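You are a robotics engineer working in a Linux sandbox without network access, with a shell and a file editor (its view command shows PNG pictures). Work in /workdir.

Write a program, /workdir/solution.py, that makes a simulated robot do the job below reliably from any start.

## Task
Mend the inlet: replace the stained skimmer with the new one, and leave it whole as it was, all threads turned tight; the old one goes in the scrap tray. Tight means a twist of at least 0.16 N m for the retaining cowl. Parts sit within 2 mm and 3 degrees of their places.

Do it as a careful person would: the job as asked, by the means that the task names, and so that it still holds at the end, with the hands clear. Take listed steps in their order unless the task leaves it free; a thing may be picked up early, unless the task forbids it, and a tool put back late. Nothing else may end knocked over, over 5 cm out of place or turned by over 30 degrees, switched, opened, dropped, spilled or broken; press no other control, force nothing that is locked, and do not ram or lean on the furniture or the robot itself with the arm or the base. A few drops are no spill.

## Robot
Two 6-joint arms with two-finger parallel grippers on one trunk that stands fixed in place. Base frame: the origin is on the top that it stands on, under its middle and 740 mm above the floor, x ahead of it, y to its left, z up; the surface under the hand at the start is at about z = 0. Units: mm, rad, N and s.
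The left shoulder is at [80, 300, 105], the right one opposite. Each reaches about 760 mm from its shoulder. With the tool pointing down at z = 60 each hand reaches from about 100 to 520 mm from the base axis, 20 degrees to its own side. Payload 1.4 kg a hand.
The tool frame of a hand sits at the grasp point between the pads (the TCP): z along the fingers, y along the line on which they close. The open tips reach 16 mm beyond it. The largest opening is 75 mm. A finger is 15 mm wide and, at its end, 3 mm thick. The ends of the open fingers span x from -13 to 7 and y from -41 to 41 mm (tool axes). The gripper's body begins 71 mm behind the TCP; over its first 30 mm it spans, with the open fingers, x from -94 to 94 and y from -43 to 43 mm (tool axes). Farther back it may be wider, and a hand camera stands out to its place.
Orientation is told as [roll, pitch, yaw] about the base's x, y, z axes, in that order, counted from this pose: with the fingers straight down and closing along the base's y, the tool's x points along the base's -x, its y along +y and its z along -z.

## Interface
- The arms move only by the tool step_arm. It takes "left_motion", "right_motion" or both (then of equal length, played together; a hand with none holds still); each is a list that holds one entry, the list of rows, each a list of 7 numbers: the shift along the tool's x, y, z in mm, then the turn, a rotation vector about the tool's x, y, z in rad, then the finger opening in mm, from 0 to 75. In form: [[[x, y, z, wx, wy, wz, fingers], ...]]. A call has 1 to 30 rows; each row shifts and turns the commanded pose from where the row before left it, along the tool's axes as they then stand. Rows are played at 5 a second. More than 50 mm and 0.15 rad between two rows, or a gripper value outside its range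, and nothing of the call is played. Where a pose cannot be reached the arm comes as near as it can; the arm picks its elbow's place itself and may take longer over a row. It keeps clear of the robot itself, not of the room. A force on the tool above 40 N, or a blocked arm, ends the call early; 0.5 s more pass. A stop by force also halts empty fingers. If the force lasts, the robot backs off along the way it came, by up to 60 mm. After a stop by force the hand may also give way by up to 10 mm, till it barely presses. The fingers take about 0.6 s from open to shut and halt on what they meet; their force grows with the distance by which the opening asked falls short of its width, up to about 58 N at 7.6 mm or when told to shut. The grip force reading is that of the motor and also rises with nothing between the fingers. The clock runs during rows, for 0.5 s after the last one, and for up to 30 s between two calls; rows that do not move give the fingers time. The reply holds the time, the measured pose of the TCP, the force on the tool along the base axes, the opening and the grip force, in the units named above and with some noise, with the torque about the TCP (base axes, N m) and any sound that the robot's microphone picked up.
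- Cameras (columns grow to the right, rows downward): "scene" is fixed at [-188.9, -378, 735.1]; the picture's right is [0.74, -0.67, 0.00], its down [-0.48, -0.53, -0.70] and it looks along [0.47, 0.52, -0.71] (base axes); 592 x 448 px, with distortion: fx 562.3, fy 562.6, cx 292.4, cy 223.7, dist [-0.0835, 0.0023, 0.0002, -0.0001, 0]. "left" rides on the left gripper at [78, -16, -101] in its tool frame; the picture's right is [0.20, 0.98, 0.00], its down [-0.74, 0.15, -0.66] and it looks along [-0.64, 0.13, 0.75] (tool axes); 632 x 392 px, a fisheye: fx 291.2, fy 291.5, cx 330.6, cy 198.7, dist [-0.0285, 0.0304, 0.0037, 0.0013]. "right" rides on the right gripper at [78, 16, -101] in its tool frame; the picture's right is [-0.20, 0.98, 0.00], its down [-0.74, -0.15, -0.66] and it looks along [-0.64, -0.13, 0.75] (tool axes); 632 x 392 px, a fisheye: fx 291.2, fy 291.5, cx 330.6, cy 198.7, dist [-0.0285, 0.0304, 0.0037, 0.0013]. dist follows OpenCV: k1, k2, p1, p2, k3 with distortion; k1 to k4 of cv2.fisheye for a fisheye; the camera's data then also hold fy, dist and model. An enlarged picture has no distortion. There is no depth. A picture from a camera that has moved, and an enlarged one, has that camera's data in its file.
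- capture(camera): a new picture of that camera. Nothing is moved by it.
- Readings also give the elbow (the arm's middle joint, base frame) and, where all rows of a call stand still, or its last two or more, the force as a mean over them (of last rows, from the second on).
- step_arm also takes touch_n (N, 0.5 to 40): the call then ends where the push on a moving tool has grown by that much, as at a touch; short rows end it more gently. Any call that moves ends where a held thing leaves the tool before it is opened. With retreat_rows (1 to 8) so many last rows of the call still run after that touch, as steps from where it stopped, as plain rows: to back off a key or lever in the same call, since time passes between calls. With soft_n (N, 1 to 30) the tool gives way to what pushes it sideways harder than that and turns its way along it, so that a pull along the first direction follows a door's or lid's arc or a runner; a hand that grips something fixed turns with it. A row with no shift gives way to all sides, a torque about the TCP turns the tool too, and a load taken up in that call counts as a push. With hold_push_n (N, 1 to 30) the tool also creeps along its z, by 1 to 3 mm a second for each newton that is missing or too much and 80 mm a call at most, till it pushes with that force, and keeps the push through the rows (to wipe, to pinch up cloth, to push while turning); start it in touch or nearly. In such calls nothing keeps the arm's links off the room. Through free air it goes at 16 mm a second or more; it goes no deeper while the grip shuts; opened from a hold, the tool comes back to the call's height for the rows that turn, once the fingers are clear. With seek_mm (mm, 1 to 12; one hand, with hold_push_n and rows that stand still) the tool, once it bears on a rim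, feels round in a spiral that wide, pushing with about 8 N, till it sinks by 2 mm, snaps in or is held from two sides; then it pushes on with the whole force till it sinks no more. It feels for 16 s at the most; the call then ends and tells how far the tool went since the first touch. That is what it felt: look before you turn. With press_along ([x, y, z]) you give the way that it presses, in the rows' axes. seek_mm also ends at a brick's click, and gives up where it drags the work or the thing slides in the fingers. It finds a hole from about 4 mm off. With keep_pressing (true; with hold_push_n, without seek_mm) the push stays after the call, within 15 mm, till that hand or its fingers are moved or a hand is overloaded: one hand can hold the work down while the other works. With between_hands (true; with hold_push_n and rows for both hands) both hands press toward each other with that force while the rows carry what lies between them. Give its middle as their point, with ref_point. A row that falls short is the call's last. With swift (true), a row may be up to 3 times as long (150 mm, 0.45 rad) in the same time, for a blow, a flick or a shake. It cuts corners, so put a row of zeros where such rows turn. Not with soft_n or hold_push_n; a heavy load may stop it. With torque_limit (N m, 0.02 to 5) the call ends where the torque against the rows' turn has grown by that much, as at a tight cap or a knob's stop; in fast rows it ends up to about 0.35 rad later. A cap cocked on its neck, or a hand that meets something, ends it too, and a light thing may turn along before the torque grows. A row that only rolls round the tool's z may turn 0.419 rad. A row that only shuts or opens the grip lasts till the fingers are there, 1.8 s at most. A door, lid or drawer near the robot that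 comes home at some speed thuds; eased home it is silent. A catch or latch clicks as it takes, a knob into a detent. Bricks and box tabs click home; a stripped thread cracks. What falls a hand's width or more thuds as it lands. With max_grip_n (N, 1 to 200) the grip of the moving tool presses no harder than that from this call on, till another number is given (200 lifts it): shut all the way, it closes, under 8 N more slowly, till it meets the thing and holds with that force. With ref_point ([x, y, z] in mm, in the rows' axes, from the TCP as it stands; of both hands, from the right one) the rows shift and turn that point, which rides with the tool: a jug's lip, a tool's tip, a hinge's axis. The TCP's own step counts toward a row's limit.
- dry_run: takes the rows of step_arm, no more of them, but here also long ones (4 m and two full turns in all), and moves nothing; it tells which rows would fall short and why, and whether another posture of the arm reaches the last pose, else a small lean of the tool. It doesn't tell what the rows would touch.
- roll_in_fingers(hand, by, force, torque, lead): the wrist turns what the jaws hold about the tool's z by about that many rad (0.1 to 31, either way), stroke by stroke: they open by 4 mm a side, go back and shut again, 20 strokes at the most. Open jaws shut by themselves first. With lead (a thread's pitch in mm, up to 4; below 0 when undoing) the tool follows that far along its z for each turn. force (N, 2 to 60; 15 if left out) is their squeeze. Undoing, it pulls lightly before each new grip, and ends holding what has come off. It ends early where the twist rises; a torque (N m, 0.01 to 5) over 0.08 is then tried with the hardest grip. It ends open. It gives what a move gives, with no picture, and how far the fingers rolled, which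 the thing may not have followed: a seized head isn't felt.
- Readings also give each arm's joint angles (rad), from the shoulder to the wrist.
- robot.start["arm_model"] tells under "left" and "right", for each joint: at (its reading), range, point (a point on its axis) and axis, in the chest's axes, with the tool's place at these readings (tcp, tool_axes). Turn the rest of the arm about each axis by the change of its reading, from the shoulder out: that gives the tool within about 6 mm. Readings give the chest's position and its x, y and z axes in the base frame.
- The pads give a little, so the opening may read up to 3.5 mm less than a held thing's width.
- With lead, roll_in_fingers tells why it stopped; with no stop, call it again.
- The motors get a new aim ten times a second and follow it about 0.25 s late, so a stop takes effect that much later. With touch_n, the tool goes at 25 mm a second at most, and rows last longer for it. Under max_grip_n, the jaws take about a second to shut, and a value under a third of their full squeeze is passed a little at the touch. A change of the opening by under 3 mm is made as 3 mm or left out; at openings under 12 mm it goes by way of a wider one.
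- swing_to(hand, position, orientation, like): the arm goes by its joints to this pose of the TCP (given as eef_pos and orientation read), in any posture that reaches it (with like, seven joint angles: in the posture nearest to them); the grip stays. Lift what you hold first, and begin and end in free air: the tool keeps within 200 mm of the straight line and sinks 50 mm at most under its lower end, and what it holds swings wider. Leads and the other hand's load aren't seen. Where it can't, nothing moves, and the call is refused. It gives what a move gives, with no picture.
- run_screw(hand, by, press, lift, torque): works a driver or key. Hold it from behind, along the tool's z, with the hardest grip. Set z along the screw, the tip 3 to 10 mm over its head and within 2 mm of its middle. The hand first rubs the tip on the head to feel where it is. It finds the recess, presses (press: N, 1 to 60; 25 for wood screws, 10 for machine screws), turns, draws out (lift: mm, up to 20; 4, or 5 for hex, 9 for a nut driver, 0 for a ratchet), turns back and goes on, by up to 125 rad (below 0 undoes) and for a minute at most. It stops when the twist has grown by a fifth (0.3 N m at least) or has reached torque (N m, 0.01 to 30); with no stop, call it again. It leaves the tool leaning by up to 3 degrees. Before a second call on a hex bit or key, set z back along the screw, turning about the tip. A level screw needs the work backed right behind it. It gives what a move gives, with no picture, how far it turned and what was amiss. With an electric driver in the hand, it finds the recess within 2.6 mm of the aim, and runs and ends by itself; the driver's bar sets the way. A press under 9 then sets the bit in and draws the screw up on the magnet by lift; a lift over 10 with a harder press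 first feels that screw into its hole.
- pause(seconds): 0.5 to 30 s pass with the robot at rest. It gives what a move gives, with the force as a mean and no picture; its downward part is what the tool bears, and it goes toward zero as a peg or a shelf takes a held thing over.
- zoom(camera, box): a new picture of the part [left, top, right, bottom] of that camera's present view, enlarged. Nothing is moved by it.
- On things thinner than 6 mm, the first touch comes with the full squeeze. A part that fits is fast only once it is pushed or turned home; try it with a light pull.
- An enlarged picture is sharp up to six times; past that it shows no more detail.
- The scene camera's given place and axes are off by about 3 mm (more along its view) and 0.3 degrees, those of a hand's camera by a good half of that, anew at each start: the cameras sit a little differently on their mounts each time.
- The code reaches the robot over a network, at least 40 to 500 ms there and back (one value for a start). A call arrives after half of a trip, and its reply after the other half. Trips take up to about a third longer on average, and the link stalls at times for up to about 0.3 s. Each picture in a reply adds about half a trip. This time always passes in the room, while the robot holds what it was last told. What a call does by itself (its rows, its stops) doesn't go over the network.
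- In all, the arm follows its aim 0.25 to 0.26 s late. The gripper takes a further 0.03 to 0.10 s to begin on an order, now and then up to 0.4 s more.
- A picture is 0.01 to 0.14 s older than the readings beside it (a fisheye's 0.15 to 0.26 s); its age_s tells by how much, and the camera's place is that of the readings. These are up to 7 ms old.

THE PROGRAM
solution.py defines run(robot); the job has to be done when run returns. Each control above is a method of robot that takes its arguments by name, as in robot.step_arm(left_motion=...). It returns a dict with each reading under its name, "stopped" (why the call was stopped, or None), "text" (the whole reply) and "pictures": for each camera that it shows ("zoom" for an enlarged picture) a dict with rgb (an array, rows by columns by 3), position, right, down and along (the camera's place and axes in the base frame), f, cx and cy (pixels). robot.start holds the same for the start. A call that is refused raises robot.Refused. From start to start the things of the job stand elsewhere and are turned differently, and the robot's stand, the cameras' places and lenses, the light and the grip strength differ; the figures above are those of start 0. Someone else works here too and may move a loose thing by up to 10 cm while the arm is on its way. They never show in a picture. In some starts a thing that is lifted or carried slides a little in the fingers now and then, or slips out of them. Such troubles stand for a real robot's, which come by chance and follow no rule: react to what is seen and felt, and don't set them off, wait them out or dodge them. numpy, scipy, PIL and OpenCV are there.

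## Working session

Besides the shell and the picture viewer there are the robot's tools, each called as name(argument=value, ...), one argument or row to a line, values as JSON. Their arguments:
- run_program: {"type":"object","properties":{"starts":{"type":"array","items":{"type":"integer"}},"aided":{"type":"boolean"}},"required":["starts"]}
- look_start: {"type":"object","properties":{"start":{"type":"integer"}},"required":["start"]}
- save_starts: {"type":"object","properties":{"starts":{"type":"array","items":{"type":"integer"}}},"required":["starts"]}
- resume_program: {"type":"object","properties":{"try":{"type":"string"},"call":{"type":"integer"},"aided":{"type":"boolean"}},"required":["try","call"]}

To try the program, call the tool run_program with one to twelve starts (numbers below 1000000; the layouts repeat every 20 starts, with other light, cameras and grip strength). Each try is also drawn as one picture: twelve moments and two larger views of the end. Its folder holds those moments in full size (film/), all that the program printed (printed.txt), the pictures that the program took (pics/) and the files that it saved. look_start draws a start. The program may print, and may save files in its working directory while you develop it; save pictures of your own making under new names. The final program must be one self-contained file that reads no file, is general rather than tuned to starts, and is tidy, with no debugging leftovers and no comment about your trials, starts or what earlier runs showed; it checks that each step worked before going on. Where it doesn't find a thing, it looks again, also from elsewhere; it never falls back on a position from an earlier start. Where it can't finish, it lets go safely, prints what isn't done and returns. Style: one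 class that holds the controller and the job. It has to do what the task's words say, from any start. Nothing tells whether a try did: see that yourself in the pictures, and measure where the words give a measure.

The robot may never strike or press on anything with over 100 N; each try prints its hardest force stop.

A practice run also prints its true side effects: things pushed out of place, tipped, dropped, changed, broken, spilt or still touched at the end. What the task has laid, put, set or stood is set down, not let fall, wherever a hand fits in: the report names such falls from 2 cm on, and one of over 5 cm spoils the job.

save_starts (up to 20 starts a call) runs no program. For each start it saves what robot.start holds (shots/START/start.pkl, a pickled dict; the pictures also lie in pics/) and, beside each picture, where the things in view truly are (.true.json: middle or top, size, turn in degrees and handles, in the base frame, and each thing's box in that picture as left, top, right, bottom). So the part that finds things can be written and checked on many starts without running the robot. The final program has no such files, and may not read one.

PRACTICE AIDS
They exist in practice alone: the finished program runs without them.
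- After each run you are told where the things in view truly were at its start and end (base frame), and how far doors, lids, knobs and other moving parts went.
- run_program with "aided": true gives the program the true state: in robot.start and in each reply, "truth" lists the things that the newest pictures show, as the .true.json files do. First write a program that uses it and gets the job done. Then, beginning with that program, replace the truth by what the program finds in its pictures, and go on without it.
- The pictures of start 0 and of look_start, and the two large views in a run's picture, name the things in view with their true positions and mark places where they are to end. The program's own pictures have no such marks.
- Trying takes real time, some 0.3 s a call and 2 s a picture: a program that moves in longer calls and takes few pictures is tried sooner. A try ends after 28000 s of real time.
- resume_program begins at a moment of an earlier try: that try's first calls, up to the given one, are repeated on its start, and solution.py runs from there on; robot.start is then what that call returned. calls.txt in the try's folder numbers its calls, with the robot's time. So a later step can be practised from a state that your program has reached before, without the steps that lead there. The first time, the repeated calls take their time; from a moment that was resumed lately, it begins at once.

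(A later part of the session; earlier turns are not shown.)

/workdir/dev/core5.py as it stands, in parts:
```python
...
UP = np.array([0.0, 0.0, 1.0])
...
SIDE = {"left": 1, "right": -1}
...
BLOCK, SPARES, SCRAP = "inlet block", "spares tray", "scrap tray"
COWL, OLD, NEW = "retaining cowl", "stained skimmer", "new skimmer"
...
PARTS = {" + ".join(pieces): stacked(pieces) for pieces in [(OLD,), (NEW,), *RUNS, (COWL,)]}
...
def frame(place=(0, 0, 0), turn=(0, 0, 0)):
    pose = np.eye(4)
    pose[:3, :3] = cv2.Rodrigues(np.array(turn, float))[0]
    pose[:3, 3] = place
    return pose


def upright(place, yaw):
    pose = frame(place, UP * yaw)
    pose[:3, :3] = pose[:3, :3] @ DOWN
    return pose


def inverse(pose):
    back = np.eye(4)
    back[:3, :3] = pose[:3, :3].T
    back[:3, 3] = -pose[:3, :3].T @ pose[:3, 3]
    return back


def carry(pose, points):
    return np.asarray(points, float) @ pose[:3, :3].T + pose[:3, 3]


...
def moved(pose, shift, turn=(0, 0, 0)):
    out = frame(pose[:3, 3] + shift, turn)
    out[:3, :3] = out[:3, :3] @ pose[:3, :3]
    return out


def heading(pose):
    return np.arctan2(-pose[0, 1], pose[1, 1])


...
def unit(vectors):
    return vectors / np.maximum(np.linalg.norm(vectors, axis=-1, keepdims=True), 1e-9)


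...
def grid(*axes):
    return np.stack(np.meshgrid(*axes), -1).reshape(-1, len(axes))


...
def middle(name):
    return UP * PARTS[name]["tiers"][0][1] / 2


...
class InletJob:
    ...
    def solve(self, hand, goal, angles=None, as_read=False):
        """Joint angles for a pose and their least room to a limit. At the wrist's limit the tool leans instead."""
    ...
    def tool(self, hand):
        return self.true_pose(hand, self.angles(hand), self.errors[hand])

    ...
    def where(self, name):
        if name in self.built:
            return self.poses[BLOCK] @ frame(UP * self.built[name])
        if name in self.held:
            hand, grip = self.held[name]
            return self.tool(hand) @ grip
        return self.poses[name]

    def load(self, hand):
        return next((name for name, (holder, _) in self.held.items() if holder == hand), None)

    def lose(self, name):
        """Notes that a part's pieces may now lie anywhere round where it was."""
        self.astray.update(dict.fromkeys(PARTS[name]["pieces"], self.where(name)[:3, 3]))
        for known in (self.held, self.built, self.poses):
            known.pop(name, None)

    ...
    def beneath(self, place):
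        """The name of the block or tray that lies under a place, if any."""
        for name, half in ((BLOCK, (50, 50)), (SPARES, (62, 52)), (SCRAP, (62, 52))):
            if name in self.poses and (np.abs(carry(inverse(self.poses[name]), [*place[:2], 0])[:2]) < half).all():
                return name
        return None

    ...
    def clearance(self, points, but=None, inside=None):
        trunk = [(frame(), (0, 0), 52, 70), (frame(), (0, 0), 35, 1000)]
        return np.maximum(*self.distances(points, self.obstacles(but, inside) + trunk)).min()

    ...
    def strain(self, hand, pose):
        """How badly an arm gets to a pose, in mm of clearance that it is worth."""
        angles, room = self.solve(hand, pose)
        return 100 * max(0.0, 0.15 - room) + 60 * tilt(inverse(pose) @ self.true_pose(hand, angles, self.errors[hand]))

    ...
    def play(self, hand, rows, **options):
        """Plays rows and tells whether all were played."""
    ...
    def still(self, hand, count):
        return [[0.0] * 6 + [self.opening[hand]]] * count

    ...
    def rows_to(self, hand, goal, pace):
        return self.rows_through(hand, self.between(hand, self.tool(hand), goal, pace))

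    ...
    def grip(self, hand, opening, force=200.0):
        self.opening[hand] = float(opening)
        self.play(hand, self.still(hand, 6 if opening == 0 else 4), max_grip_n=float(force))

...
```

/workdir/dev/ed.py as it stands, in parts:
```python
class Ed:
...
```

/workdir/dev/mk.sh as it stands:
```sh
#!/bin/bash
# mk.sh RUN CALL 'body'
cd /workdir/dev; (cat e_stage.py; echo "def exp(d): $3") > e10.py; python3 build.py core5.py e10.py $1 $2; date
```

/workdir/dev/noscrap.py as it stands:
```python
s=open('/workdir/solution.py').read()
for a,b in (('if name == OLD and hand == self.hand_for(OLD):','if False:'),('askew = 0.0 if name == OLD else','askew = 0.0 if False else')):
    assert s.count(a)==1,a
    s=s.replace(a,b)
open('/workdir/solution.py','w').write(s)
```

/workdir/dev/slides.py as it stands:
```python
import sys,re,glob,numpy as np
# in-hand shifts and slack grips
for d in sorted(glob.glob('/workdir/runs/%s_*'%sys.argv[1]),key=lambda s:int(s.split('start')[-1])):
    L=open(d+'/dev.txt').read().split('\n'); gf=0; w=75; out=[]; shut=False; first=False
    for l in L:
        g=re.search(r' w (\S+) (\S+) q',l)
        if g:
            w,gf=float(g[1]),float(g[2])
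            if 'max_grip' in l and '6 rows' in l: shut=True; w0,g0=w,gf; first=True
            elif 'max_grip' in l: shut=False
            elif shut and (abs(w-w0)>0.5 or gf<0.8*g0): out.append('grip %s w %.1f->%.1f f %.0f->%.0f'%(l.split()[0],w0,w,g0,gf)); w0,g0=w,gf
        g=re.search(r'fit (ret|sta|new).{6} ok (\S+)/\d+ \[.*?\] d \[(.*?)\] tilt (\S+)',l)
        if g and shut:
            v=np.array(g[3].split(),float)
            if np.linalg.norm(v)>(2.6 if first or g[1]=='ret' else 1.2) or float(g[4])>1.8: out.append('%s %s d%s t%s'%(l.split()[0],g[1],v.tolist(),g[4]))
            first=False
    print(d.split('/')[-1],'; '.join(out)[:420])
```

```bash
cd /workdir/dev; cp core5.py core5_e.py; cat > p6.py <<'E'
from ed import Ed
with Ed() as rep:
    rep('''        press, axis = dict(hold_push_n=5.0, press_along=[*map(float, -tool[2, :3])]), self.where(name)[:3, 2]
        self.play(hand, self.still(hand, 6), **press)
        self.lose(name)
        if wanted and name != COWL and abs(axis[2]) < 0.55:
            # It rests on its rim. Drawn toward its foot in a light grip, it turns in the fingers and tips upright.
            self.grip(hand, 0, 8.0)
            way = unit(axis * [-1, -1, 0]) * PARTS[name]["tiers"][0][0] * (np.arccos(axis[2]) - 0.6)
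            self.play(hand, self.rows_to(hand, moved(self.tool(hand), way), 1.5), **press)
''','''        self.play(hand, self.still(hand, 6), hold_push_n=5.0, press_along=[*map(float, -tool[2, :3])])
        self.lose(name)
''')
    rep('''        points = carry(pose, hull)
        wrist = 6 + carry(pose, [0, 0, -240])[0] - min(140.0, pose[0, 3])
        leaflet = self.poses[BLOCK][0, 3] + 70 - (points @ [1, 0, -0.3]).max()
        return 3 * min(6.0, wrist, leaflet, self.clearance(points, name, self.beneath(pose[:3, 3]))) - self.strain(hand, pose)
''','''        points, wrist = carry(pose, hull), carry(pose, [0, 0, -240])
        robot = 6 + min(wrist[0] - min(140.0, pose[0, 3]), 130 + SIDE[hand] * wrist[1])
        leaflet = self.poses[BLOCK][0, 3] + 70 - (points @ [1, 0, -0.3]).max()
        return 3 * min(6.0, robot, leaflet, self.clearance(points, name, self.beneath(pose[:3, 3]))) - self.strain(hand, pose)
''')
E
cat ed.py | head -30; python3 p6.py; diff core5_e.py core5.py | wc -l; awk '{n=substr($1,2)+0} (n>=169&&n<=184)' ../runs/037_start40/dev.txt | grep "  \. " | cut -c1-170; grep -n "scrap tra" ../runs/037_start40/dev.txt | cut -c1-200
```

```text
class Ed:
    def __init__(s,f='/workdir/dev/core5.py'): s.f=f; s.s=open(f).read()
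    def __call__(s,a,b):
        assert s.s.count(a)==1,(s.s.count(a),a); s.s=s.s.replace(a,b)
    def method(s,name,new):
        import re
        m=re.search(r'^    (@staticmethod\n    )?def %s\(.*?(?=^    (?:def |@|# ----)|^def |\Z)'%name,s.s,re.S|re.M); assert m,name
        s.s=s.s[:m.start()]+(new.strip('\n')+'\n\n' if new.strip() else '')+s.s[m.end():]
    def func(s,name,new):
        import re
        m=re.search(r'^def %s\(.*?(?=^(?:def |class |# ----))'%name,s.s,re.S|re.M); assert m,name
        s.s=s.s[:m.start()]+(new.strip('\n')+'\n\n\n' if new.strip() else '')+s.s[m.end():]
    def __enter__(s): return s
    def __exit__(s,t,*a):
        if t is None: compile(s.s,s.f,'exec'); open(s.f,'w').write(s.s)
21
#170 t323   . 19 rows  l [258.9 299.7 130.9] [0.3 0.4 0.3] F [-0.6, 0.1, -1.2] 0.0 w 75.0 0.0 q1.34
#171 t326   . 15 rows  r [287.6 -81.   89.4] [-0.  -8.7 97.8] F [-0.1, -0.6, 0.1] -0.02 w 53.8 0.1 q1.15
#172 t328   . 4 rows  r [285.5 -82.4  62.7] [ 0.3 -8.4 97.9] F [-1.2, -0.5, 0.1] 0.0 w 53.8 0.1 q1.05
#173 t330   . 4 rows touch_n=13.6 r [286.5 -80.1  39.7] [-0.  -8.5 97.9] F [0.0, -0.4, 0.5] -0.03 w 53.8 0.1 q0.95
#174 t332   . 7 rows touch_n=13.6 r [286.  -80.9  23.7] [-0.  -8.5 97.9] F [0.6, 0.5, 0.6] -0.02 w 53.8 0.1 q0.89
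#175 t334   . 6 rows max_grip=200 r [285.5 -81.   23.4] [ 0.1 -8.5 97.8] F [-0.6, -0.5, 2.2] -0.02 w 36.5 57.6 q0.89
#176 t337   . 15 rows touch_n=13.6 r [286.4 -81.4  74.4] [ 0.1 -8.5 97.8] F [0.1, 0.2, -0.9] -0.04 w 36.5 58.3 q1.09
#178 t351   . 17 rows  r [ 181.9 -112.4   77.9] [-0.2 34.  -8.7] F [0.7, 0.6, -1.1] 0.03 w 36.5 57.5 q1.43
#179 t353   . 5 rows touch_n=13.6 r [ 181.2 -112.    58.2] [ 0.2 34.1 -8.9] F [-1.2, -0.4, -0.9] -0.01 w 36.5 57.5 q1.35
#180 t357   . 21 rows touch_n=5 r [ 180.1 -112.    25.6] [ 0.3 34.5 -8.9] F [0.3, 0.9, 1.1] -0.01 w 36.5 58.1 q1.23
#181 t358   . 5 rows touch_n=5 r [ 179.8 -111.9   25.5] [ 0.3 34.5 -8.8] F [1.6, 1.1, 1.9] 0.01 w 36.5 57.8 q1.23
#182 t360   . 6 rows hold_pus=5 r [ 179.6 -111.8   25.3] [ 0.3 34.6 -8.8] F [-0.9, -1.2, 4.4] 0.0 w 36.5 57.9 q1.23
#183 t362   . 4 rows max_grip=200 r [ 178.4 -112.4   26.4] [-0.1 35.1 -9. ] F [0.6, -0.8, 5.4] -0.06 w 53.5 0.1 q1.24
#184 t364   . 8 rows touch_n=13.6 r [ 179.1 -112.2   73.4] [-0.  34.8 -9. ] F [-1.1, -0.2, 0.7] -0.02 w 53.5 0.0 q1.41
28:#189 t368   fit scrap tra ok 0.96/48 [ 275.4 -159.9    0.7] d [ 0.2  0.  -0.1] tilt 0.0 yaw 83.8 true [273.0, -166.0] 0.0 0 -98.0
36:#194 t375   fit scrap tra ok 0.97/62 [ 274.9 -159.8    1.5] d [-0.5  0.1  0.7] tilt 0.1 yaw 83.8 true [273.0, -166.0] 0.0 0 -98.0
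75:#219 t428   fit scrap tra ok 0.98/47 [ 299.6 -151.9   -1.1] d [24.7  7.9 -2.6] tilt 0.0 yaw 83.2 true [297.0, -160.0] 0.0 0 -98.0
83:#224 t435   fit scrap tra ok 0.97/62 [ 298.1 -152.5    1.3] d [-1.5 -0.6  2.5] tilt 0.1 yaw 83.3 true [297.0, -160.0] 0.0 0 -98.0
121:#248 t483   fit scrap tra ok 0.95/61 [ 317.2 -141.8    0.5] d [19.1 10.7 -0.8] tilt 0.3 yaw 82.8 true [316.0, -149.0] 0.0 0 -99.0
129:#253 t490   fit scrap tra ok 0.92/49 [ 318.2 -141.2   -0. ] d [ 1.   0.6 -0.5] tilt 0.0 yaw 83.0 true [316.0, -149.0] 0.0 0 -99.0
183:#286 t571   fit scrap tra ok 0.97/62 [ 317.4 -141.9    0.3] d [-0.9 -0.7  0.3] tilt 0.2 yaw 82.8 true [316.0, -149.0] 0.0 0 -99.0
191:#291 t578   fit scrap tra ok 0.92/49 [ 318.4 -141.4    0.3] d [1.  0.5 0. ] tilt 0.0 yaw 83.0 true [316.0, -149.0] 0.0 0 -99.0
221:#305 t602   fit scrap tra ok 0.96/44 [ 321.7 -142.5   -0.7] d [ 3.3 -1.1 -1. ] tilt 0.0 yaw 82.7 true [319.0, -150.0] 0.0 0 -99.0
229:#310 t610   fit scrap tra ok 0.93/56 [ 318.7 -143.     1.4] d [-3.  -0.5  2.1] tilt 0.1 yaw 82.8 true [319.0, -150.0] 0.0 0 -99.0
269:#334 t661   fit scrap tra ok 0.95/61 [ 320.1 -143.     0.6] d [ 1.4 -0.1 -0.8] tilt 0.3 yaw 82.8 true [319.0, -150.0] 0.0 0 -99.0
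277:#339 t668   fit scrap tra ok 0.89/47 [ 320.6 -141.8    0.4] d [ 0.5  1.3 -0.2] tilt 0.1 yaw 83.0 true [319.0, -150.0] 0.0 0 -99.0
316:#363 t719   fit scrap tra ok 0.98/45 [ 324.8 -145.     0.2] d [ 4.1 -3.2 -0.2] tilt 0.0 yaw 82.7 true [322.0, -153.0] 0.0 0 -99.0
324:#368 t728   fit scrap tra ok 0.94/60 [ 323.  -144.5    1.2] d [-1.8  0.5  1. ] tilt 0.1 yaw 82.9 true [322.0, -153.0] 0.0 0 -99.0
409:#411 t850   fit scrap tra ok 0.96/50 [ 324.4 -145.2    0. ] d [ 1.4 -0.7 -1.2] tilt 0.0 yaw 82.5 true [322.0, -153.0] 0.0 0 -99.0
417:#416 t858   fit scrap tra ok 0.88/46 [ 323.9 -144.1   -0.1] d [-0.5  1.  -0.2] tilt 0.1 yaw 83.0 true [322.0, -153.0] 0.0 0 -99.0
457:#442 t910   fit scrap tra ok 0.96/48 [ 324.1 -144.8    0.3] d [ 0.2 -0.7  0.4] tilt 0.1 yaw 82.7 true [322.0, -153.0] 0.0 0 -99.0
465:#447 t918   fit scrap tra ok 0.97/61 [ 323.  -144.9    1.2] d [-1.1 -0.1  0.9] tilt 0.1 yaw 82.9 true [322.0, -153.0] 0.0 0 -99.0
501:#469 t978   fit scrap tra ok 0.94/60 [ 323.7 -145.4    0.2] d [ 0.8 -0.4 -0.9] tilt 0.2 yaw 82.7 true [322.0, -153.0] 0.0 0 -99.0
536:#485 t1002   fit scrap tra ok 0.92/46 [ 322.6 -145.2   -0.3] d [-1.1  0.2 -0.5] tilt 0.0 yaw 82.6 true [322.0, -153.0] 0.0 0 -99.0
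547:#495 t1016   fit scrap tra ok 0.92/47 [ 322.5 -144.4   -0.2] d [-0.1  0.8  0.1] tilt 0.0 yaw 82.8 true [322.0, -153.0] 0.0 0 -99.0
```

```bash
cd /workdir/dev; ./mk.sh 027_start40 169 'finish(d,[d.scrap_skimmer])'; python3 noscrap.py
```

```text
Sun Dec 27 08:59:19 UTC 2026
```

resume_program(
  try="027_start40",
  call=169,
  aided=true,
)

```text
start 40: the program ran to its end; ended at 1121 s after 347 calls; force stops 0; side effects: none; picture: runs/039_start40/film.png
truly, at the start (base frame, mm): new skimmer middle [265.0, 184.0, 15.0], turned -12.0 degrees; gas cone middle [290.0, -10.0, 95.0], turned -90.0 degrees; retaining cowl middle [290.0, -10.0, 64.0], turned -90.0 degrees; scrap tray top [274.0, -166.0, 4.0], turned -98.0 degrees; yellow duster middle [408.0, 396.0, 17.0], its own corners [[301.0, 466.0, 1.0], [304.0, 364.0, 1.0], [497.0, 387.0, 1.0], [448.0, 505.0, 1.0]], 33% lying open; scrap tray middle [274.0, -166.0, 8.0], turned -98.0 degrees; spares tray middle [260.0, 166.0, 8.0], turned -81.0 degrees; ion inlet leaflet middle [533.0, -14.0, 133.0], turned -107.0 degrees; inlet block middle [290.0, -10.0, 24.0], turned -90.0 degrees
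truly, at the end (base frame, mm): new skimmer middle [268.0, 178.0, 15.0], turned -6.0 degrees; white spacer ring middle [146.0, -78.0, 7.0], turned -88.0 degrees; sampling cone middle [146.0, -78.0, 20.0], turned -88.0 degrees; beige insulator ring middle [146.0, -78.0, 25.0], turned -88.0 degrees; gas cone middle [146.0, -78.0, 42.0], turned -88.0 degrees; retaining cowl middle [166.0, 11.0, 29.0], turned -36.0 degrees; stained skimmer middle [180.0, -136.0, 10.0], turned -54.0 degrees; scrap tray top [276.0, -159.0, 4.0], turned -103.0 degrees; spares tray middle [268.0, 159.0, 8.0], turned -74.0 degrees; scrap tray middle [276.0, -159.0, 8.0], turned -103.0 degrees; yellow duster middle [408.0, 396.0, 17.0], its own corners [[301.0, 466.0, 1.0], [304.0, 364.0, 1.0], [497.0, 387.0, 1.0], [448.0, 505.0, 1.0]], 33% lying open; inlet block middle [290.0, -10.0, 24.0], turned -90.0 degrees; ion inlet leaflet middle [533.0, -14.0, 133.0], turned -107.0 degrees
Trying again: the right hand does not get to [ 181. -134.   63.].
Trying again: the right hand does not get to [ 181. -134.   63.].
Trying again: the right hand does not get to [ 181. -134.   63.].
Trying again: the right hand does not get to [ 181. -134.   63.].
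Trying again: the right hand does not get to [ 181. -134.   63.].
Trying again: the right hand does not get to [ 181. -134.   63.].
Stopped the right hand does not get to [ 181. -134.   63.]
```

```bash
cd /workdir/dev; grep "take_up\|TRUE stai\|NOTE\|hold_pus\|!!\|6 rows max_grip" ../runs/039*/dev.txt | cut -c1-170 | head -70
```

```text
#169 t316 > take_up stained skimmer right [287. -81.  24.] yaw 98 slant -9
#175 t334   . 6 rows max_grip=200 r [286.9 -80.4  23.7] [-0.2 -8.6 97.8] F [-0.9, 0.4, -0.6] 0.0 w 18.4 58.3 q0.89
#182 t376   . 6 rows hold_pus=5 r [ 179.7 -112.1   26.3] [ 0.1 34.9 -9.1] F [1.0, 0.3, 4.7] 0.04 w 18.4 57.6 q1.23
#197 t394    TRUE stained skimmer [197.0, -122.0, 2.0] tilt 180
#197 t394 > take_up stained skimmer right [ 199. -118.   18.] yaw 165 slant -9
#203 t408   . 6 rows max_grip=200 r [ 199.9 -117.8   20.6] [  0.   -8.4 165.5] F [-0.3, 0.2, 6.9] -0.03 w 37.0 58.2 q1.00
#211 t438   . 6 rows hold_pus=5 r [159.   88.3  22.1] [ 0.3 27.3  6.9] F [-1.4, -1.1, 2.3] 0.01 w 37.0 57.8 q1.44
#226 t463    TRUE stained skimmer [162.0, 83.0, 10.0] tilt 146
#226 t463 > take_up stained skimmer right [161.  87.  24.] yaw -17 slant 0
#232 t481   . 6 rows max_grip=200 r [161.2  88.2  23. ] [ -0.3  -0.1 -17.3] F [-0.4, -0.4, 0.0] -0.01 w 36.8 58.1 q1.09
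#240 t515   . 6 rows hold_pus=5 r [193.5 -65.7  23.7] [  0.1  35.4 -42.7] F [0.5, -0.1, 4.5] -0.01 w 36.8 57.9 q0.90
#254 t539    TRUE stained skimmer [177.0, -55.0, 2.0] tilt 180
#254 t539 > take_up stained skimmer left [174. -50.  18.] yaw -142 slant 9
#260 t551   . 6 rows max_grip=200 l [174.2 -50.1  19.3] [   0.3    8.8 -142.5] F [-0.3, -1.2, 3.1] 0.03 w 36.6 58.0 q1.08
#268 t585   . 6 rows hold_pus=5 l [177.  110.7  17.6] [   0.3  -34.5 -145.8] F [3.2, 1.9, 7.6] -0.06 w 36.6 57.8 q0.98
#277 t601    TRUE stained skimmer [181.0, 104.0, 10.0] tilt 146
#285 t616    TRUE stained skimmer [181.0, 104.0, 10.0] tilt 146
#285 t616 > take_up stained skimmer right [179. 110.  24.] yaw 32 slant -9
#291 t634   . 6 rows max_grip=200 r [179.5 109.6  22.7] [-0.1 -8.6 31.8] F [-0.2, -1.0, 0.2] 0.01 w 36.8 57.6 q1.06
#299 t658   . 6 rows hold_pus=5 r [158.6  90.   26.7] [ 0.4 26.5  7.1] F [1.5, 0.2, 4.8] 0.07 w 36.8 58.4 q1.45
#315 t686    TRUE stained skimmer [135.0, 79.0, 2.0] tilt 180
#315 t686 > take_up stained skimmer right [135.  81.  19.] yaw 132 slant -17
#321 t707   . 6 rows max_grip=200 r [134.8  81.8  19.1] [ -0.1 -17.3 132. ] F [-0.7, -0.2, 4.1] 0.01 w 36.2 57.4 q0.85
#329 t738   . 6 rows hold_pus=5 r [ 184.6 -101.8   26.4] [ 0.5 35.  -9.5] F [1.7, -0.4, 6.2] -0.05 w 36.2 57.6 q1.24
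#344 t754    TRUE stained skimmer [175.0, -109.0, 2.0] tilt 180
#344 t754 > take_up stained skimmer right [ 177. -112.   18.] yaw 97 slant -43
#349 t768   . 6 rows max_grip=200 r [ 177.7 -108.9   20.3] [ -0.3 -44.1  97.7] F [-1.6, -0.6, 3.2] -0.01 w 37.0 57.7 q0.47
#355 t790   . 6 rows hold_pus=5 r [ 172.8 -112.    29.4] [-0.3 36.  -9.8] F [-0.1, -0.4, 3.5] 0.02 w 37.0 57.8 q1.24
#363 t798    TRUE stained skimmer [147.0, -122.0, 2.0] tilt 180
#371 t808    TRUE stained skimmer [147.0, -122.0, 2.0] tilt 180
#371 t808 > take_up stained skimmer right [ 149. -126.   18.] yaw 99 slant -43
#377 t822   . 6 rows max_grip=200 r [ 150.1 -124.7   18.8] [ -0.3 -43.6  99.1] F [-1.1, 0.3, 1.1] 0.02 w 37.4 57.8 q0.57
#384 t854   . 6 rows hold_pus=5 r [161.8  89.5  30.8] [ 0.8 26.8  7. ] F [0.9, 0.8, 4.8] 0.03 w 37.4 58.2 q1.46
#399 t878    TRUE stained skimmer [133.0, 70.0, 2.0] tilt 180
#399 t878 > take_up stained skimmer left [135.  78.  18.] yaw 41 slant 34
#404 t893   . 6 rows max_grip=200 l [135.4  77.7  25.4] [-0.3 34.5 40. ] F [0.5, -0.1, 0.5] 0.02 w 11.9 57.9 q0.78
#410 t919   . 6 rows hold_pus=5 l [184.2 115.3  26. ] [  -0.   -34.6 -146.1] F [-0.6, 0.2, 6.6] 0.01 w 11.9 58.4 q1.05
#423 t938    TRUE stained skimmer [194.0, 130.0, 10.0] tilt 146
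#423 t938 > take_up stained skimmer right [192. 133.  32.] yaw 118 slant 0
#430 t958   . 6 rows max_grip=200 r [193.2 134.4  33.4] [ -0.3   0.3 118.4] F [-0.1, -1.0, 3.9] 0.02 w 36.8 58.1 q1.39
#437 t989   . 6 rows hold_pus=5 r [ 194.  -136.9   30.4] [ -0.3 -44.1 122.5] F [0.6, -1.1, 6.8] 0.01 w 36.8 57.5 q1.01
#452 t1009    TRUE stained skimmer [174.0, -112.0, 2.0] tilt 180
#452 t1009 > take_up stained skimmer right [ 177. -114.   19.] yaw 110 slant -34
#457 t1023   . 6 rows max_grip=200 r [ 176.7 -113.4   18.2] [  0.3 -34.2 110. ] F [1.2, 0.0, -0.1] -0.02 w 19.9 58.0 q0.69
#464 t1057   . 6 rows hold_pus=5 r [ 175.6 -114.2   21.2] [  0.3  35.1 -26.1] F [0.5, -0.4, 4.9] 0.0 w 19.9 58.5 q1.08
#479 t1074    TRUE stained skimmer [180.0, -136.0, 10.0] tilt 146
#479 t1074 > take_up stained skimmer right [ 181. -134.   23.] yaw 66 slant -26
#481 t1080   NOTE ["right hand out of reach, approached as far as the arm can: row 3 (row 3: the arm would meet the robot's body; "]
#482 t1080   NOTE ["right hand out of reach, approached as far as the arm can: row 1 (row 1: the arm would meet the robot's body; "]
#483 t1081   NOTE ["right hand out of reach, approached as far as the arm can: row 1 (row 1: the arm would meet the robot's body; "]
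#483 t1081 !! recover RuntimeError('the right hand does not get to [ 181. -134.   63.]')
#483 t1081 > take_up stained skimmer right [ 181. -134.   23.] yaw 66 slant -26
#486 t1085   NOTE ["right hand out of reach, approached as far as the arm can: row 3 (row 3: the arm would meet the robot's body; "]
#487 t1086   NOTE ["right hand out of reach, approached as far as the arm can: row 1 (row 1: the arm would meet the robot's body; "]
#488 t1087   NOTE ["right hand out of reach, approached as far as the arm can: row 1 (row 1: the arm would meet the robot's body; "]
#488 t1087 !! recover RuntimeError('the right hand does not get to [ 181. -134.   63.]')
#488 t1087 > take_up stained skimmer right [ 181. -134.   23.] yaw 66 slant -26
#491 t1091   NOTE ["right hand out of reach, approached as far as the arm can: row 3 (row 3: the arm would meet the robot's body; "]
#492 t1092   NOTE ["right hand out of reach, approached as far as the arm can: row 1 (row 1: the arm would meet the robot's body; "]
#493 t1093   NOTE ["right hand out of reach, approached as far as the arm can: row 1 (row 1: the arm would meet the robot's body; "]
#493 t1093 !! recover RuntimeError('the right hand does not get to [ 181. -134.   63.]')
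#493 t1093 > take_up stained skimmer right [ 181. -134.   23.] yaw 66 slant -26
#496 t1097   NOTE ["right hand out of reach, approached as far as the arm can: row 3 (row 3: the arm would meet the robot's body; "]
#497 t1098   NOTE ["right hand out of reach, approached as far as the arm can: row 1 (row 1: the arm would meet the robot's body; "]
#498 t1099   NOTE ["right hand out of reach, approached as far as the arm can: row 1 (row 1: the arm would meet the robot's body; "]
#498 t1099 !! recover RuntimeError('the right hand does not get to [ 181. -134.   63.]')
#498 t1099 > take_up stained skimmer right [ 181. -134.   23.] yaw 66 slant -26
#502 t1104   NOTE ["right hand out of reach, approached as far as the arm can: row 3 (row 3: the arm would meet the robot's body; "]
#503 t1105   NOTE ["right hand out of reach, approached as far as the arm can: row 1 (row 1: the arm would meet the robot's body; "]
#504 t1106   NOTE ["right hand out of reach, approached as far as the arm can: row 1 (row 1: the arm would meet the robot's body; "]
```

```bash
cd /workdir/runs; for d in 01[2-9]_* 020_* 028_* 033_* 036_*; do n=$(grep -c . $d/printed.txt 2>/dev/null); t=$(grep -h "Trying\|Stopped\|not done\|Not done" $d/printed.txt 2>/dev/null | cut -c1-110 | head -3 | tr '\n' '|'); [ -n "$t" ] && echo "$d: $t"; done; ls -d 01[2-9]_* 020_* 028_* 033_* 036_* | wc -l; cd ../dev; for r in 018 019 020 028 033 036; do python3 slides.py $r 2>/dev/null | cut -c1-160 | head -12; done
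```

```text
015_start0: Stopped because the left hand cannot reach [286.  -7.  58.]. Not done: unscrew the cowl; put the cowl aside; p|
016_start0: Stopped because the stack of rings and cones is not to be seen standing anywhere. Not done: fit the rings and |
018_start12: Stopped because the new skimmer does not go down onto its seat. Not done: fit the new skimmer; fit the rings a|
018_start2: Stopped because the new skimmer is not to be seen standing anywhere. Not done: fit the new skimmer; fit the ri|
020_start45: Trying again: the retaining cowl has slid in the fingers.|
020_start46: Trying again: the stack of rings and cones has slid in the fingers.|Trying again: the fingers do not get round the stack of rings and cones.|Trying again: the fingers do not get round the stack of rings and cones.|
020_start53: Trying again: the stained skimmer slipped out of the fingers.|
020_start57: Trying again: the retaining cowl slipped out of the fingers.|
028_start64: Trying again: the new skimmer slipped out of the fingers.|Trying again: the new skimmer slipped out of the fingers.|
028_start67: Trying again: the retaining cowl slipped out of the fingers.|Trying again: the retaining cowl slipped out of the fingers.|Trying again: the retaining cowl slipped out of the fingers.|
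033_start82: Trying again: the retaining cowl has slid in the fingers.|Trying again: the insulator ring slipped out of the fingers.|Stopped: the spacer ring and the gas cone cannot be got at. Not done: take the cowl off; take the rings and co|
036_start88: Trying again: the retaining cowl is no longer where it was.|
75
018_start0 #73 ret d[0.9, -0.2, 4.1] t0.4; #237 ret d[-0.9, -0.9, -3.3] t0.6
018_start1 #82 ret d[-0.1, 0.7, 4.8] t0.6
018_start2 #70 ret d[1.4, -0.0, 5.1] t0.3; grip #163 w 38.9->39.9 f 51->0; grip #164 w 39.9->0.0 f 0->39; grip #166 w 0.0->74.9 f 39->0; grip #167 w 74.9->74.9 
018_start5 #72 ret d[0.6, 0.1, 5.0] t0.3
018_start6 #70 ret d[0.6, 0.0, 4.4] t0.5; grip #264 w 53.3->52.7 f 31->28
018_start12 #72 ret d[0.9, -0.0, 5.0] t0.9; #171 new d[0.3, 0.3, 0.1] t2.1; #208 new d[-0.2, 0.0, 0.1] t2.5; #245 new d[-0.1, 0.0, -0.1] t2.7; #280 new d[-0.2, 
018_start13 #75 ret d[0.7, 0.1, 3.9] t0.6; grip #344 w 53.1->52.5 f 59->58
018_start18 #72 ret d[-0.0, 0.7, 4.7] t0.5; grip #264 w 53.2->52.5 f 53->50
019_start22 #70 ret d[0.3, 1.7, 5.6] t0.3; grip #72 w 52.5->53.6 f 51->0; #73 ret d[-0.5, -1.1, -10.3] t3.2; grip #74 w 53.6->52.5 f 0->51
019_start23 #73 ret d[0.5, -1.3, 4.8] t0.2; #85 ret d[0.0, -0.2, -2.8] t0.6
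019_start24 #73 ret d[0.8, -0.2, 4.4] t0.7
019_start27 #73 ret d[-0.2, 0.9, 4.1] t0.2
019_start28 #71 ret d[0.2, 0.7, 5.3] t0.5
019_start29 #70 ret d[0.1, 0.1, 3.4] t0.5; grip #333 w 53.0->52.4 f 51->49
019_start30 #75 ret d[0.5, 0.4, 5.3] t0.8
019_start31 #73 ret d[-0.1, 0.8, 3.6] t0.4
019_start32 #71 ret d[-0.1, 0.8, 4.8] t1.0; grip #134 w 37.1->0.0 f 51->32; grip #135 w 0.0->54.2 f 32->0; #138 sta d[1.9, 0.9, -0.2] t0.2
019_start34 #102 ret d[-0.2, 1.0, 4.1] t0.3; grip #347 w 53.2->52.6 f 26->32
019_start35 #71 ret d[0.1, 1.5, 5.3] t0.5
019_start36 #72 ret d[0.3, -0.1, 5.3] t0.3
020_start22 #82 ret d[0.7, 0.8, 5.0] t0.4; #243 ret d[0.2, 0.3, -2.9] t1.2
020_start31 #84 ret d[-0.6, 1.5, 4.8] t0.3
020_start34 #88 ret d[0.8, 1.3, 4.9] t0.1
020_start40 #83 ret d[0.6, 0.1, 4.9] t0.5; grip #343 w 53.0->52.4 f 58->55
020_start41 #85 ret d[0.8, -0.1, 4.8] t0.4
020_start42 #87 ret d[-1.9, -0.3, 6.2] t0.9
020_start45 #84 ret d[0.7, 0.9, 4.1] t0.4; #250 ret d[-0.2, 0.1, -4.3] t0.6
020_start46 #85 ret d[-0.5, 0.2, 5.3] t0.6; #153 sta d[1.5, 0.1, 0.1] t2.6; grip #215 w 37.2->36.2 f 52->52
020_start53 #84 ret d[0.4, 0.5, 3.6] t0.5; grip #141 w 37.0->0.0 f 60->46; grip #142 w 0.0->54.1 f 46->0; grip #144 w 54.1->54.1 f 0->0; grip #146 w 54.1->75.0 
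020_start57 #83 ret d[0.6, 0.2, 4.2] t0.4; grip #246 w 53.0->0.0 f 57->44; grip #247 w 0.0->69.9 f 44->0; #249 ret d[-12.4, 0.9, 0.0] t0.4
020_start58 #91 ret d[0.0, 0.5, 6.3] t0.1; #276 ret d[-0.0, 0.3, -2.6] t0.8
020_start59 grip #38 w 53.0->52.4 f 58->55; #81 ret d[-0.1, 0.6, 4.2] t0.3
028_start60 #86 ret d[-0.5, 1.4, 3.7] t0.4
028_start61 #86 ret d[-0.1, 0.7, 4.5] t0.3
028_start62 #87 ret d[0.4, 0.4, 4.9] t0.4; #176 new d[-0.0, -0.1, -1.8] t2.7
028_start63 #90 ret d[0.4, 0.5, 5.0] t0.7
028_start64 #92 ret d[0.2, 0.4, 3.8] t0.7; grip #182 w 36.8->0.0 f 60->46; grip #183 w 0.0->74.8 f 46->0; grip #192 w 74.8->74.8 f 0->0; grip #193 w 74.8->48.0 
028_start65 #90 ret d[-0.4, 1.6, 4.2] t0.2
028_start66 #85 ret d[0.9, -0.0, 3.9] t0.5
028_start67 #89 ret d[0.5, 1.1, 3.3] t0.5; #90 ret d[1.5, 2.1, -0.5] t0.5; grip #98 w 52.5->0.0 f 53->33; grip #99 w 0.0->74.9 f 33->0; grip #104 w 74.9->70.0 f
028_start68 #86 ret d[0.1, 0.8, 3.9] t0.5
028_start69 #87 ret d[0.6, -0.0, 3.9] t0.6
028_start70 #94 ret d[0.7, 0.9, 4.4] t0.3
028_start71 #90 ret d[0.1, 0.9, 5.2] t0.5
033_start72 #92 ret d[1.0, 0.5, 4.0] t0.5
033_start73 #91 ret d[0.8, 0.2, 3.0] t0.5; grip #297 w 53.3->52.5 f 29->27
033_start74 #95 ret d[0.3, 0.3, 3.1] t0.4; grip #351 w 53.0->52.4 f 54->51
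033_start75 #93 ret d[-0.3, 1.1, 4.8] t0.3
033_start76 #92 ret d[0.2, 1.5, 3.8] t0.5
033_start77 #94 ret d[0.4, 0.5, 4.0] t0.7
033_start78 #94 ret d[0.5, 1.1, 3.9] t0.8
033_start79 #90 ret d[0.8, 0.8, 4.2] t0.2; grip #365 w 53.1->52.5 f 58->56
033_start80 #92 ret d[-0.1, 1.6, 3.7] t0.5; #155 sta d[0.5, 0.0, -0.0] t2.0
033_start81 #93 ret d[0.1, 1.0, 4.1] t0.2
033_start82 #91 ret d[-0.2, 0.9, 3.1] t0.5; grip #505 w 0.0->75.1 f 36->0; grip #635 w 75.1->54.0 f 0->0
033_start83 #94 ret d[-0.1, 1.0, 3.2] t0.4
036_start84 #103 ret d[0.2, 0.6, 3.4] t1.0
036_start85 #92 ret d[0.9, 0.5, 5.0] t0.2
036_start86 #92 ret d[-0.3, 0.5, 3.1] t0.3
036_start87 #93 ret d[0.1, 0.6, 3.6] t0.3
036_start88 #94 ret d[0.5, 0.1, 3.2] t0.5
036_start89 #91 ret d[0.1, 1.6, 3.9] t0.4
036_start90 #100 ret d[0.4, 1.0, 3.6] t0.3
036_start91 #91 ret d[0.4, -0.3, 5.2] t0.5; #103 ret d[-0.0, -0.1, 0.1] t1.9
036_start92 #93 ret d[0.1, 0.5, 4.1] t0.4
036_start93 #92 ret d[0.6, 0.3, 4.5] t0.4; #222 sta d[0.3, -0.7, -3.9] t0.4
036_start94 #92 ret d[0.6, 1.2, 4.0] t0.2
036_start95 #95 ret d[0.1, 0.5, 3.2] t0.6; #107 ret d[0.0, 0.0, -0.0] t2.6; #273 ret d[0.0, 0.0, -0.1] t3.3
```

```bash
cd /workdir/dev; cat > t50.py <<'E'
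import pickle,sys,numpy as np
from core5 import *
np.set_printoptions(precision=2,suppress=True,linewidth=200)
start,log=pickle.load(open('../runs/036_start84/log.pkl','rb'))
class R: pass
R.start=start
j=InletJob(R)
for h in SIDE:
    a=j.arm[h]; print(h); print(np.c_[a['at'],a['range'],a['point'],a['axis']]); print(a['tcp'],a['tool_axes'])
E
OMP_NUM_THREADS=1 python3 t50.py
```

```text
left
[[  0.    -2.58   3.02  60.   300.   -40.9    0.     0.    -1.  ]
 [  0.43  -1.54   2.06  80.   299.9    0.     0.     1.     0.  ]
 [  0.     0.     0.    80.   299.9    0.     0.     0.     0.  ]
 [  1.27   0.03   3.05 191.   299.5  239.6    0.     1.     0.  ]
 [  1.44  -1.54   1.54 441.8  298.6  266.7    0.     1.     0.  ]
 [  1.57   0.03   3.11 481.5  298.5  192.8    1.    -0.     0.  ]
 [  0.01  -2.06   2.06 442.1  298.4  157.4   -0.     0.     1.  ]]
[398.5 297.8  26.3] [[-1. -0. -0.]
 [-0.  1. -0.]
 [ 0. -0. -1.]]
right
[[   0.     -2.58    3.02   60.   -300.    -40.9     0.      0.      1.  ]
 [   0.43   -1.54    2.06   80.   -299.9     0.     -0.      1.      0.  ]
 [   0.      0.      0.     80.   -299.9     0.      0.      0.      0.  ]
 [   1.27    0.03    3.05  191.   -299.5   239.6    -0.      1.      0.  ]
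 [   1.44   -1.54    1.54  441.8  -298.6   266.2    -0.      1.      0.  ]
 [   1.57    0.03    3.11  481.4  -298.5   192.3    -1.     -0.     -0.  ]
 [   0.01   -2.06    2.06  441.9  -298.5   156.9     0.      0.     -1.  ]]
[ 398.1 -297.8   25.9] [[-1.  0. -0.]
 [ 0.  1.  0.]
 [ 0.  0. -1.]]
```

```bash
cd /workdir/dev; cat >> t50.py <<'E'
import time
j.poses[BLOCK]=frame([290,-10,0]); j.built={}
for giver in SIDE:
  taker='left' if giver=='right' else 'right'
  for rel in (180,150,210):
    grip=frame([0,0,11])@frame(turn=[0,np.radians(180-rel),0])@frame(-middle(NEW))
    out=[]; t=time.time()
    for x,z,spin,side in grid([170,200,230,260,290],[150,180,210],np.arange(8)*np.pi/4,[1,-1]):
        M=frame([x,0,z],[-SIDE[taker]*np.pi/2,0,0])@frame(turn=UP*spin)
        A=M@inverse(grip); B=M@upright(UP*17.5,heading(inverse(grip))+side*np.pi/2)
        (qa,ra),(qb,rb)=j.solve(giver,A),j.solve(taker,B); qc,rc=j.solve(taker,B@frame(-60*UP))
        out.append((min(ra,rb,rc),x,z,np.degrees(spin),side,qa,qb,j.strain(giver,A),j.strain(taker,B)))
    out.sort(key=lambda o:-o[0]); print(giver,rel,time.time()-t, sum(o[0]>0.15 for o in out))
    for o in out[:4]: print('  ',*[np.round(v,2) for v in o])
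E
OMP_NUM_THREADS=1 python3 t50.py | tail -30
```

```text
left 180 11.822585582733154 53
   0.3 200.0 210.0 180.0 -1.0 [ 0.61 -0.28  2.72 -0.87  0.61  1.57] [ 0.69 -0.63  2.7  -0.5   0.69 -0.  ] 0.0 0.0
   0.29 260.0 210.0 225.0 -1.0 [ 0.51 -0.19  2.51 -0.75  0.51  0.79] [ 0.6  -0.48  2.69 -0.64  0.6  -0.79] 0.0 0.0
   0.28 230.0 210.0 180.0 -1.0 [ 0.54 -0.16  2.64 -0.9   0.54  1.57] [ 0.6  -0.5   2.64 -0.58  0.6  -0.  ] 0.0 0.0
   0.28 200.0 210.0 315.0 1.0 [ 0.87 -0.69  2.77 -0.51  0.87 -0.79] [ 0.6  -0.47  2.68 -0.65  0.6   0.79] 0.0 0.0
left 150 11.87259316444397 35
   0.28 200.0 210.0 315.0 1.0 [ 0.64  0.33  2.76 -2.51  0.44  0.08] [ 0.6  -0.47  2.68 -0.65  0.6   0.79] 0.0 0.0
   0.24 290.0 210.0 270.0 -1.0 [ 0.52  0.45  2.6  -2.35  0.72  0.72] [ 0.56 -0.31  2.74 -0.86  0.56 -1.57] 0.0 0.0
   0.24 290.0 210.0 225.0 -1.0 [ 0.59  0.11  2.79 -1.76  1.02  1.09] [ 0.53 -0.34  2.62 -0.7   0.53 -0.79] 0.0 0.0
   0.24 290.0 180.0 225.0 -1.0 [ 0.59  0.31  2.81 -1.97  1.02  1.09] [ 0.53 -0.26  2.7  -0.87  0.53 -0.79] 0.0 0.0
left 210 12.012455940246582 41
   0.29 260.0 210.0 225.0 -1.0 [ 0.54  0.14  1.66  0.95  0.39 -0.3 ] [ 0.6  -0.48  2.69 -0.64  0.6  -0.79] 0.0 0.0
   0.28 200.0 210.0 315.0 1.0 [ 1.29 -0.65  2.42  0.16  1.67 -0.82] [ 0.6  -0.47  2.68 -0.65  0.6   0.79] 0.0 0.0
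   0.25 170.0 210.0 315.0 1.0 [ 1.45 -0.67  2.42  0.19  1.82 -0.76] [ 0.69 -0.6   2.74 -0.57  0.69  0.79] 0.0 0.0
   0.25 230.0 210.0 225.0 -1.0 [ 0.59  0.02  1.81  0.82  0.41 -0.18] [ 0.7  -0.61  2.75 -0.56  0.7  -0.79] 0.0 0.0
right 180 11.712932348251343 53
   0.3 200.0 210.0 180.0 1.0 [ 0.61 -0.28  2.72 -0.87  0.61  1.57] [ 0.69 -0.63  2.7  -0.5   0.69 -0.  ] 0.0 0.0
   0.29 260.0 210.0 135.0 1.0 [ 0.51 -0.19  2.51 -0.75  0.51  0.79] [ 0.6  -0.48  2.69 -0.64  0.6  -0.79] 0.0 0.0
   0.28 230.0 210.0 180.0 1.0 [ 0.54 -0.16  2.64 -0.91  0.54  1.57] [ 0.6  -0.5   2.64 -0.58  0.6  -0.  ] 0.0 0.0
   0.28 200.0 210.0 45.0 -1.0 [ 0.87 -0.69  2.77 -0.51  0.87 -0.79] [ 0.6  -0.47  2.68 -0.65  0.6   0.79] 0.0 0.0
right 150 12.92799687385559 36
   0.28 200.0 210.0 45.0 -1.0 [ 0.64  0.34  2.76 -2.51  0.44  0.08] [ 0.6  -0.47  2.68 -0.65  0.6   0.79] 0.0 0.0
   0.24 290.0 210.0 90.0 1.0 [ 0.52  0.46  2.6  -2.35  0.72  0.72] [ 0.56 -0.31  2.74 -0.86  0.56 -1.57] 0.0 0.0
   0.24 290.0 210.0 135.0 1.0 [ 0.59  0.12  2.79 -1.76  1.02  1.09] [ 0.53 -0.35  2.62 -0.7   0.53 -0.79] 0.0 0.0
   0.24 290.0 180.0 135.0 1.0 [ 0.59  0.31  2.8  -1.97  1.02  1.09] [ 0.53 -0.26  2.7  -0.87  0.53 -0.79] 0.0 0.0
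right 210 13.560286045074463 41
   0.29 260.0 210.0 135.0 1.0 [ 0.54  0.14  1.66  0.95  0.39 -0.3 ] [ 0.6  -0.48  2.69 -0.64  0.6  -0.79] 0.0 0.0
   0.28 200.0 210.0 45.0 -1.0 [ 1.29 -0.65  2.42  0.16  1.67 -0.82] [ 0.6  -0.47  2.68 -0.65  0.6   0.79] 0.0 0.0
   0.25 170.0 210.0 45.0 -1.0 [ 1.45 -0.67  2.42  0.19  1.82 -0.76] [ 0.69 -0.6   2.74 -0.57  0.69  0.79] 0.0 0.0
   0.25 230.0 210.0 135.0 1.0 [ 0.59  0.02  1.81  0.82  0.41 -0.18] [ 0.7  -0.61  2.75 -0.56  0.7  -0.79] 0.0 0.0
```

```bash
cd /workdir/dev; cat > t51.py <<'E'
import pickle,sys,numpy as np
for run in ('037_start40','039_start40'):
    start,log=pickle.load(open(f'../runs/{run}/log.pkl','rb'))
    last=None
    mx=0
    for n,(name,k,r) in enumerate(log):
        if name=='step_arm':
            h='left' if 'left_motion' in k else 'right'
            q=r[h+'_joint angles']
            if 'out of reach' in r['text']:
                if last is None or n-last>3: print(n+170,h,q,r[h+'_elbow'],[l for l in r['text'].split('\n') if 'out of reach' in l][0][:330])
                last=n
            elif q[3]>mx: mx=q[3]; best=(n+170,q)
    print('max ok elbow',best)
E
python3 t51.py
```

```text
267 left [1.199, 1.018, 0.0, 0.579, 1.457, 1.475, 0.349] [149.1, 72.1, 244.0] left hand out of reach, approached as far as the arm can: row 19 (row 19: the arm would meet the other arm; short by 1.0 mm and 0.122 rad)
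328 right [0.4, 0.565, 0.0, 1.798, 1.398, 1.232, 0.461] [209.0, -236.9, 327.9] right hand out of reach, approached as far as the arm can: row 1 (row 1: the arm can't take that pose from this posture; short by 0.0 mm and 0.052 rad)
357 right [0.415, 0.466, 0.0, 1.955, 1.175, 1.012, 0.892] [186.8, -244.0, 341.1] right hand out of reach, approached as far as the arm can: row 1 (row 1: the arm can't take that pose from this posture; short by 0.0 mm and 0.052 rad)
379 right [0.747, -0.51, 0.0, 2.501, 0.684, 1.414, -0.19] [-20.0, -373.9, 335.1] right hand out of reach, approached as far as the arm can: row 16 (row 16: the arm would meet the robot's body; short by 3.0 mm and 0.087 rad)
max ok elbow (232, [0.689, -0.56, 0.0, 2.777, 0.307, 1.141, -0.435])
481 right [0.843, -0.51, 0.0, 2.436, 0.815, 1.415, -0.22] [-12.1, -380.9, 335.0] right hand out of reach, approached as far as the arm can: row 3 (row 3: the arm would meet the robot's body; short by 7.0 mm and 0.0 rad)
502 right [0.843, -0.506, 0.0, 2.433, 0.82, 1.415, -0.225] [-12.0, -381.0, 335.9] right hand out of reach, approached as far as the arm can: row 3 (row 3: the arm would meet the robot's body; short by 7.0 mm and 0.0 rad)
max ok elbow (375, [0.67, -0.609, 0.0, 2.759, 0.576, 0.925, -0.845])
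```

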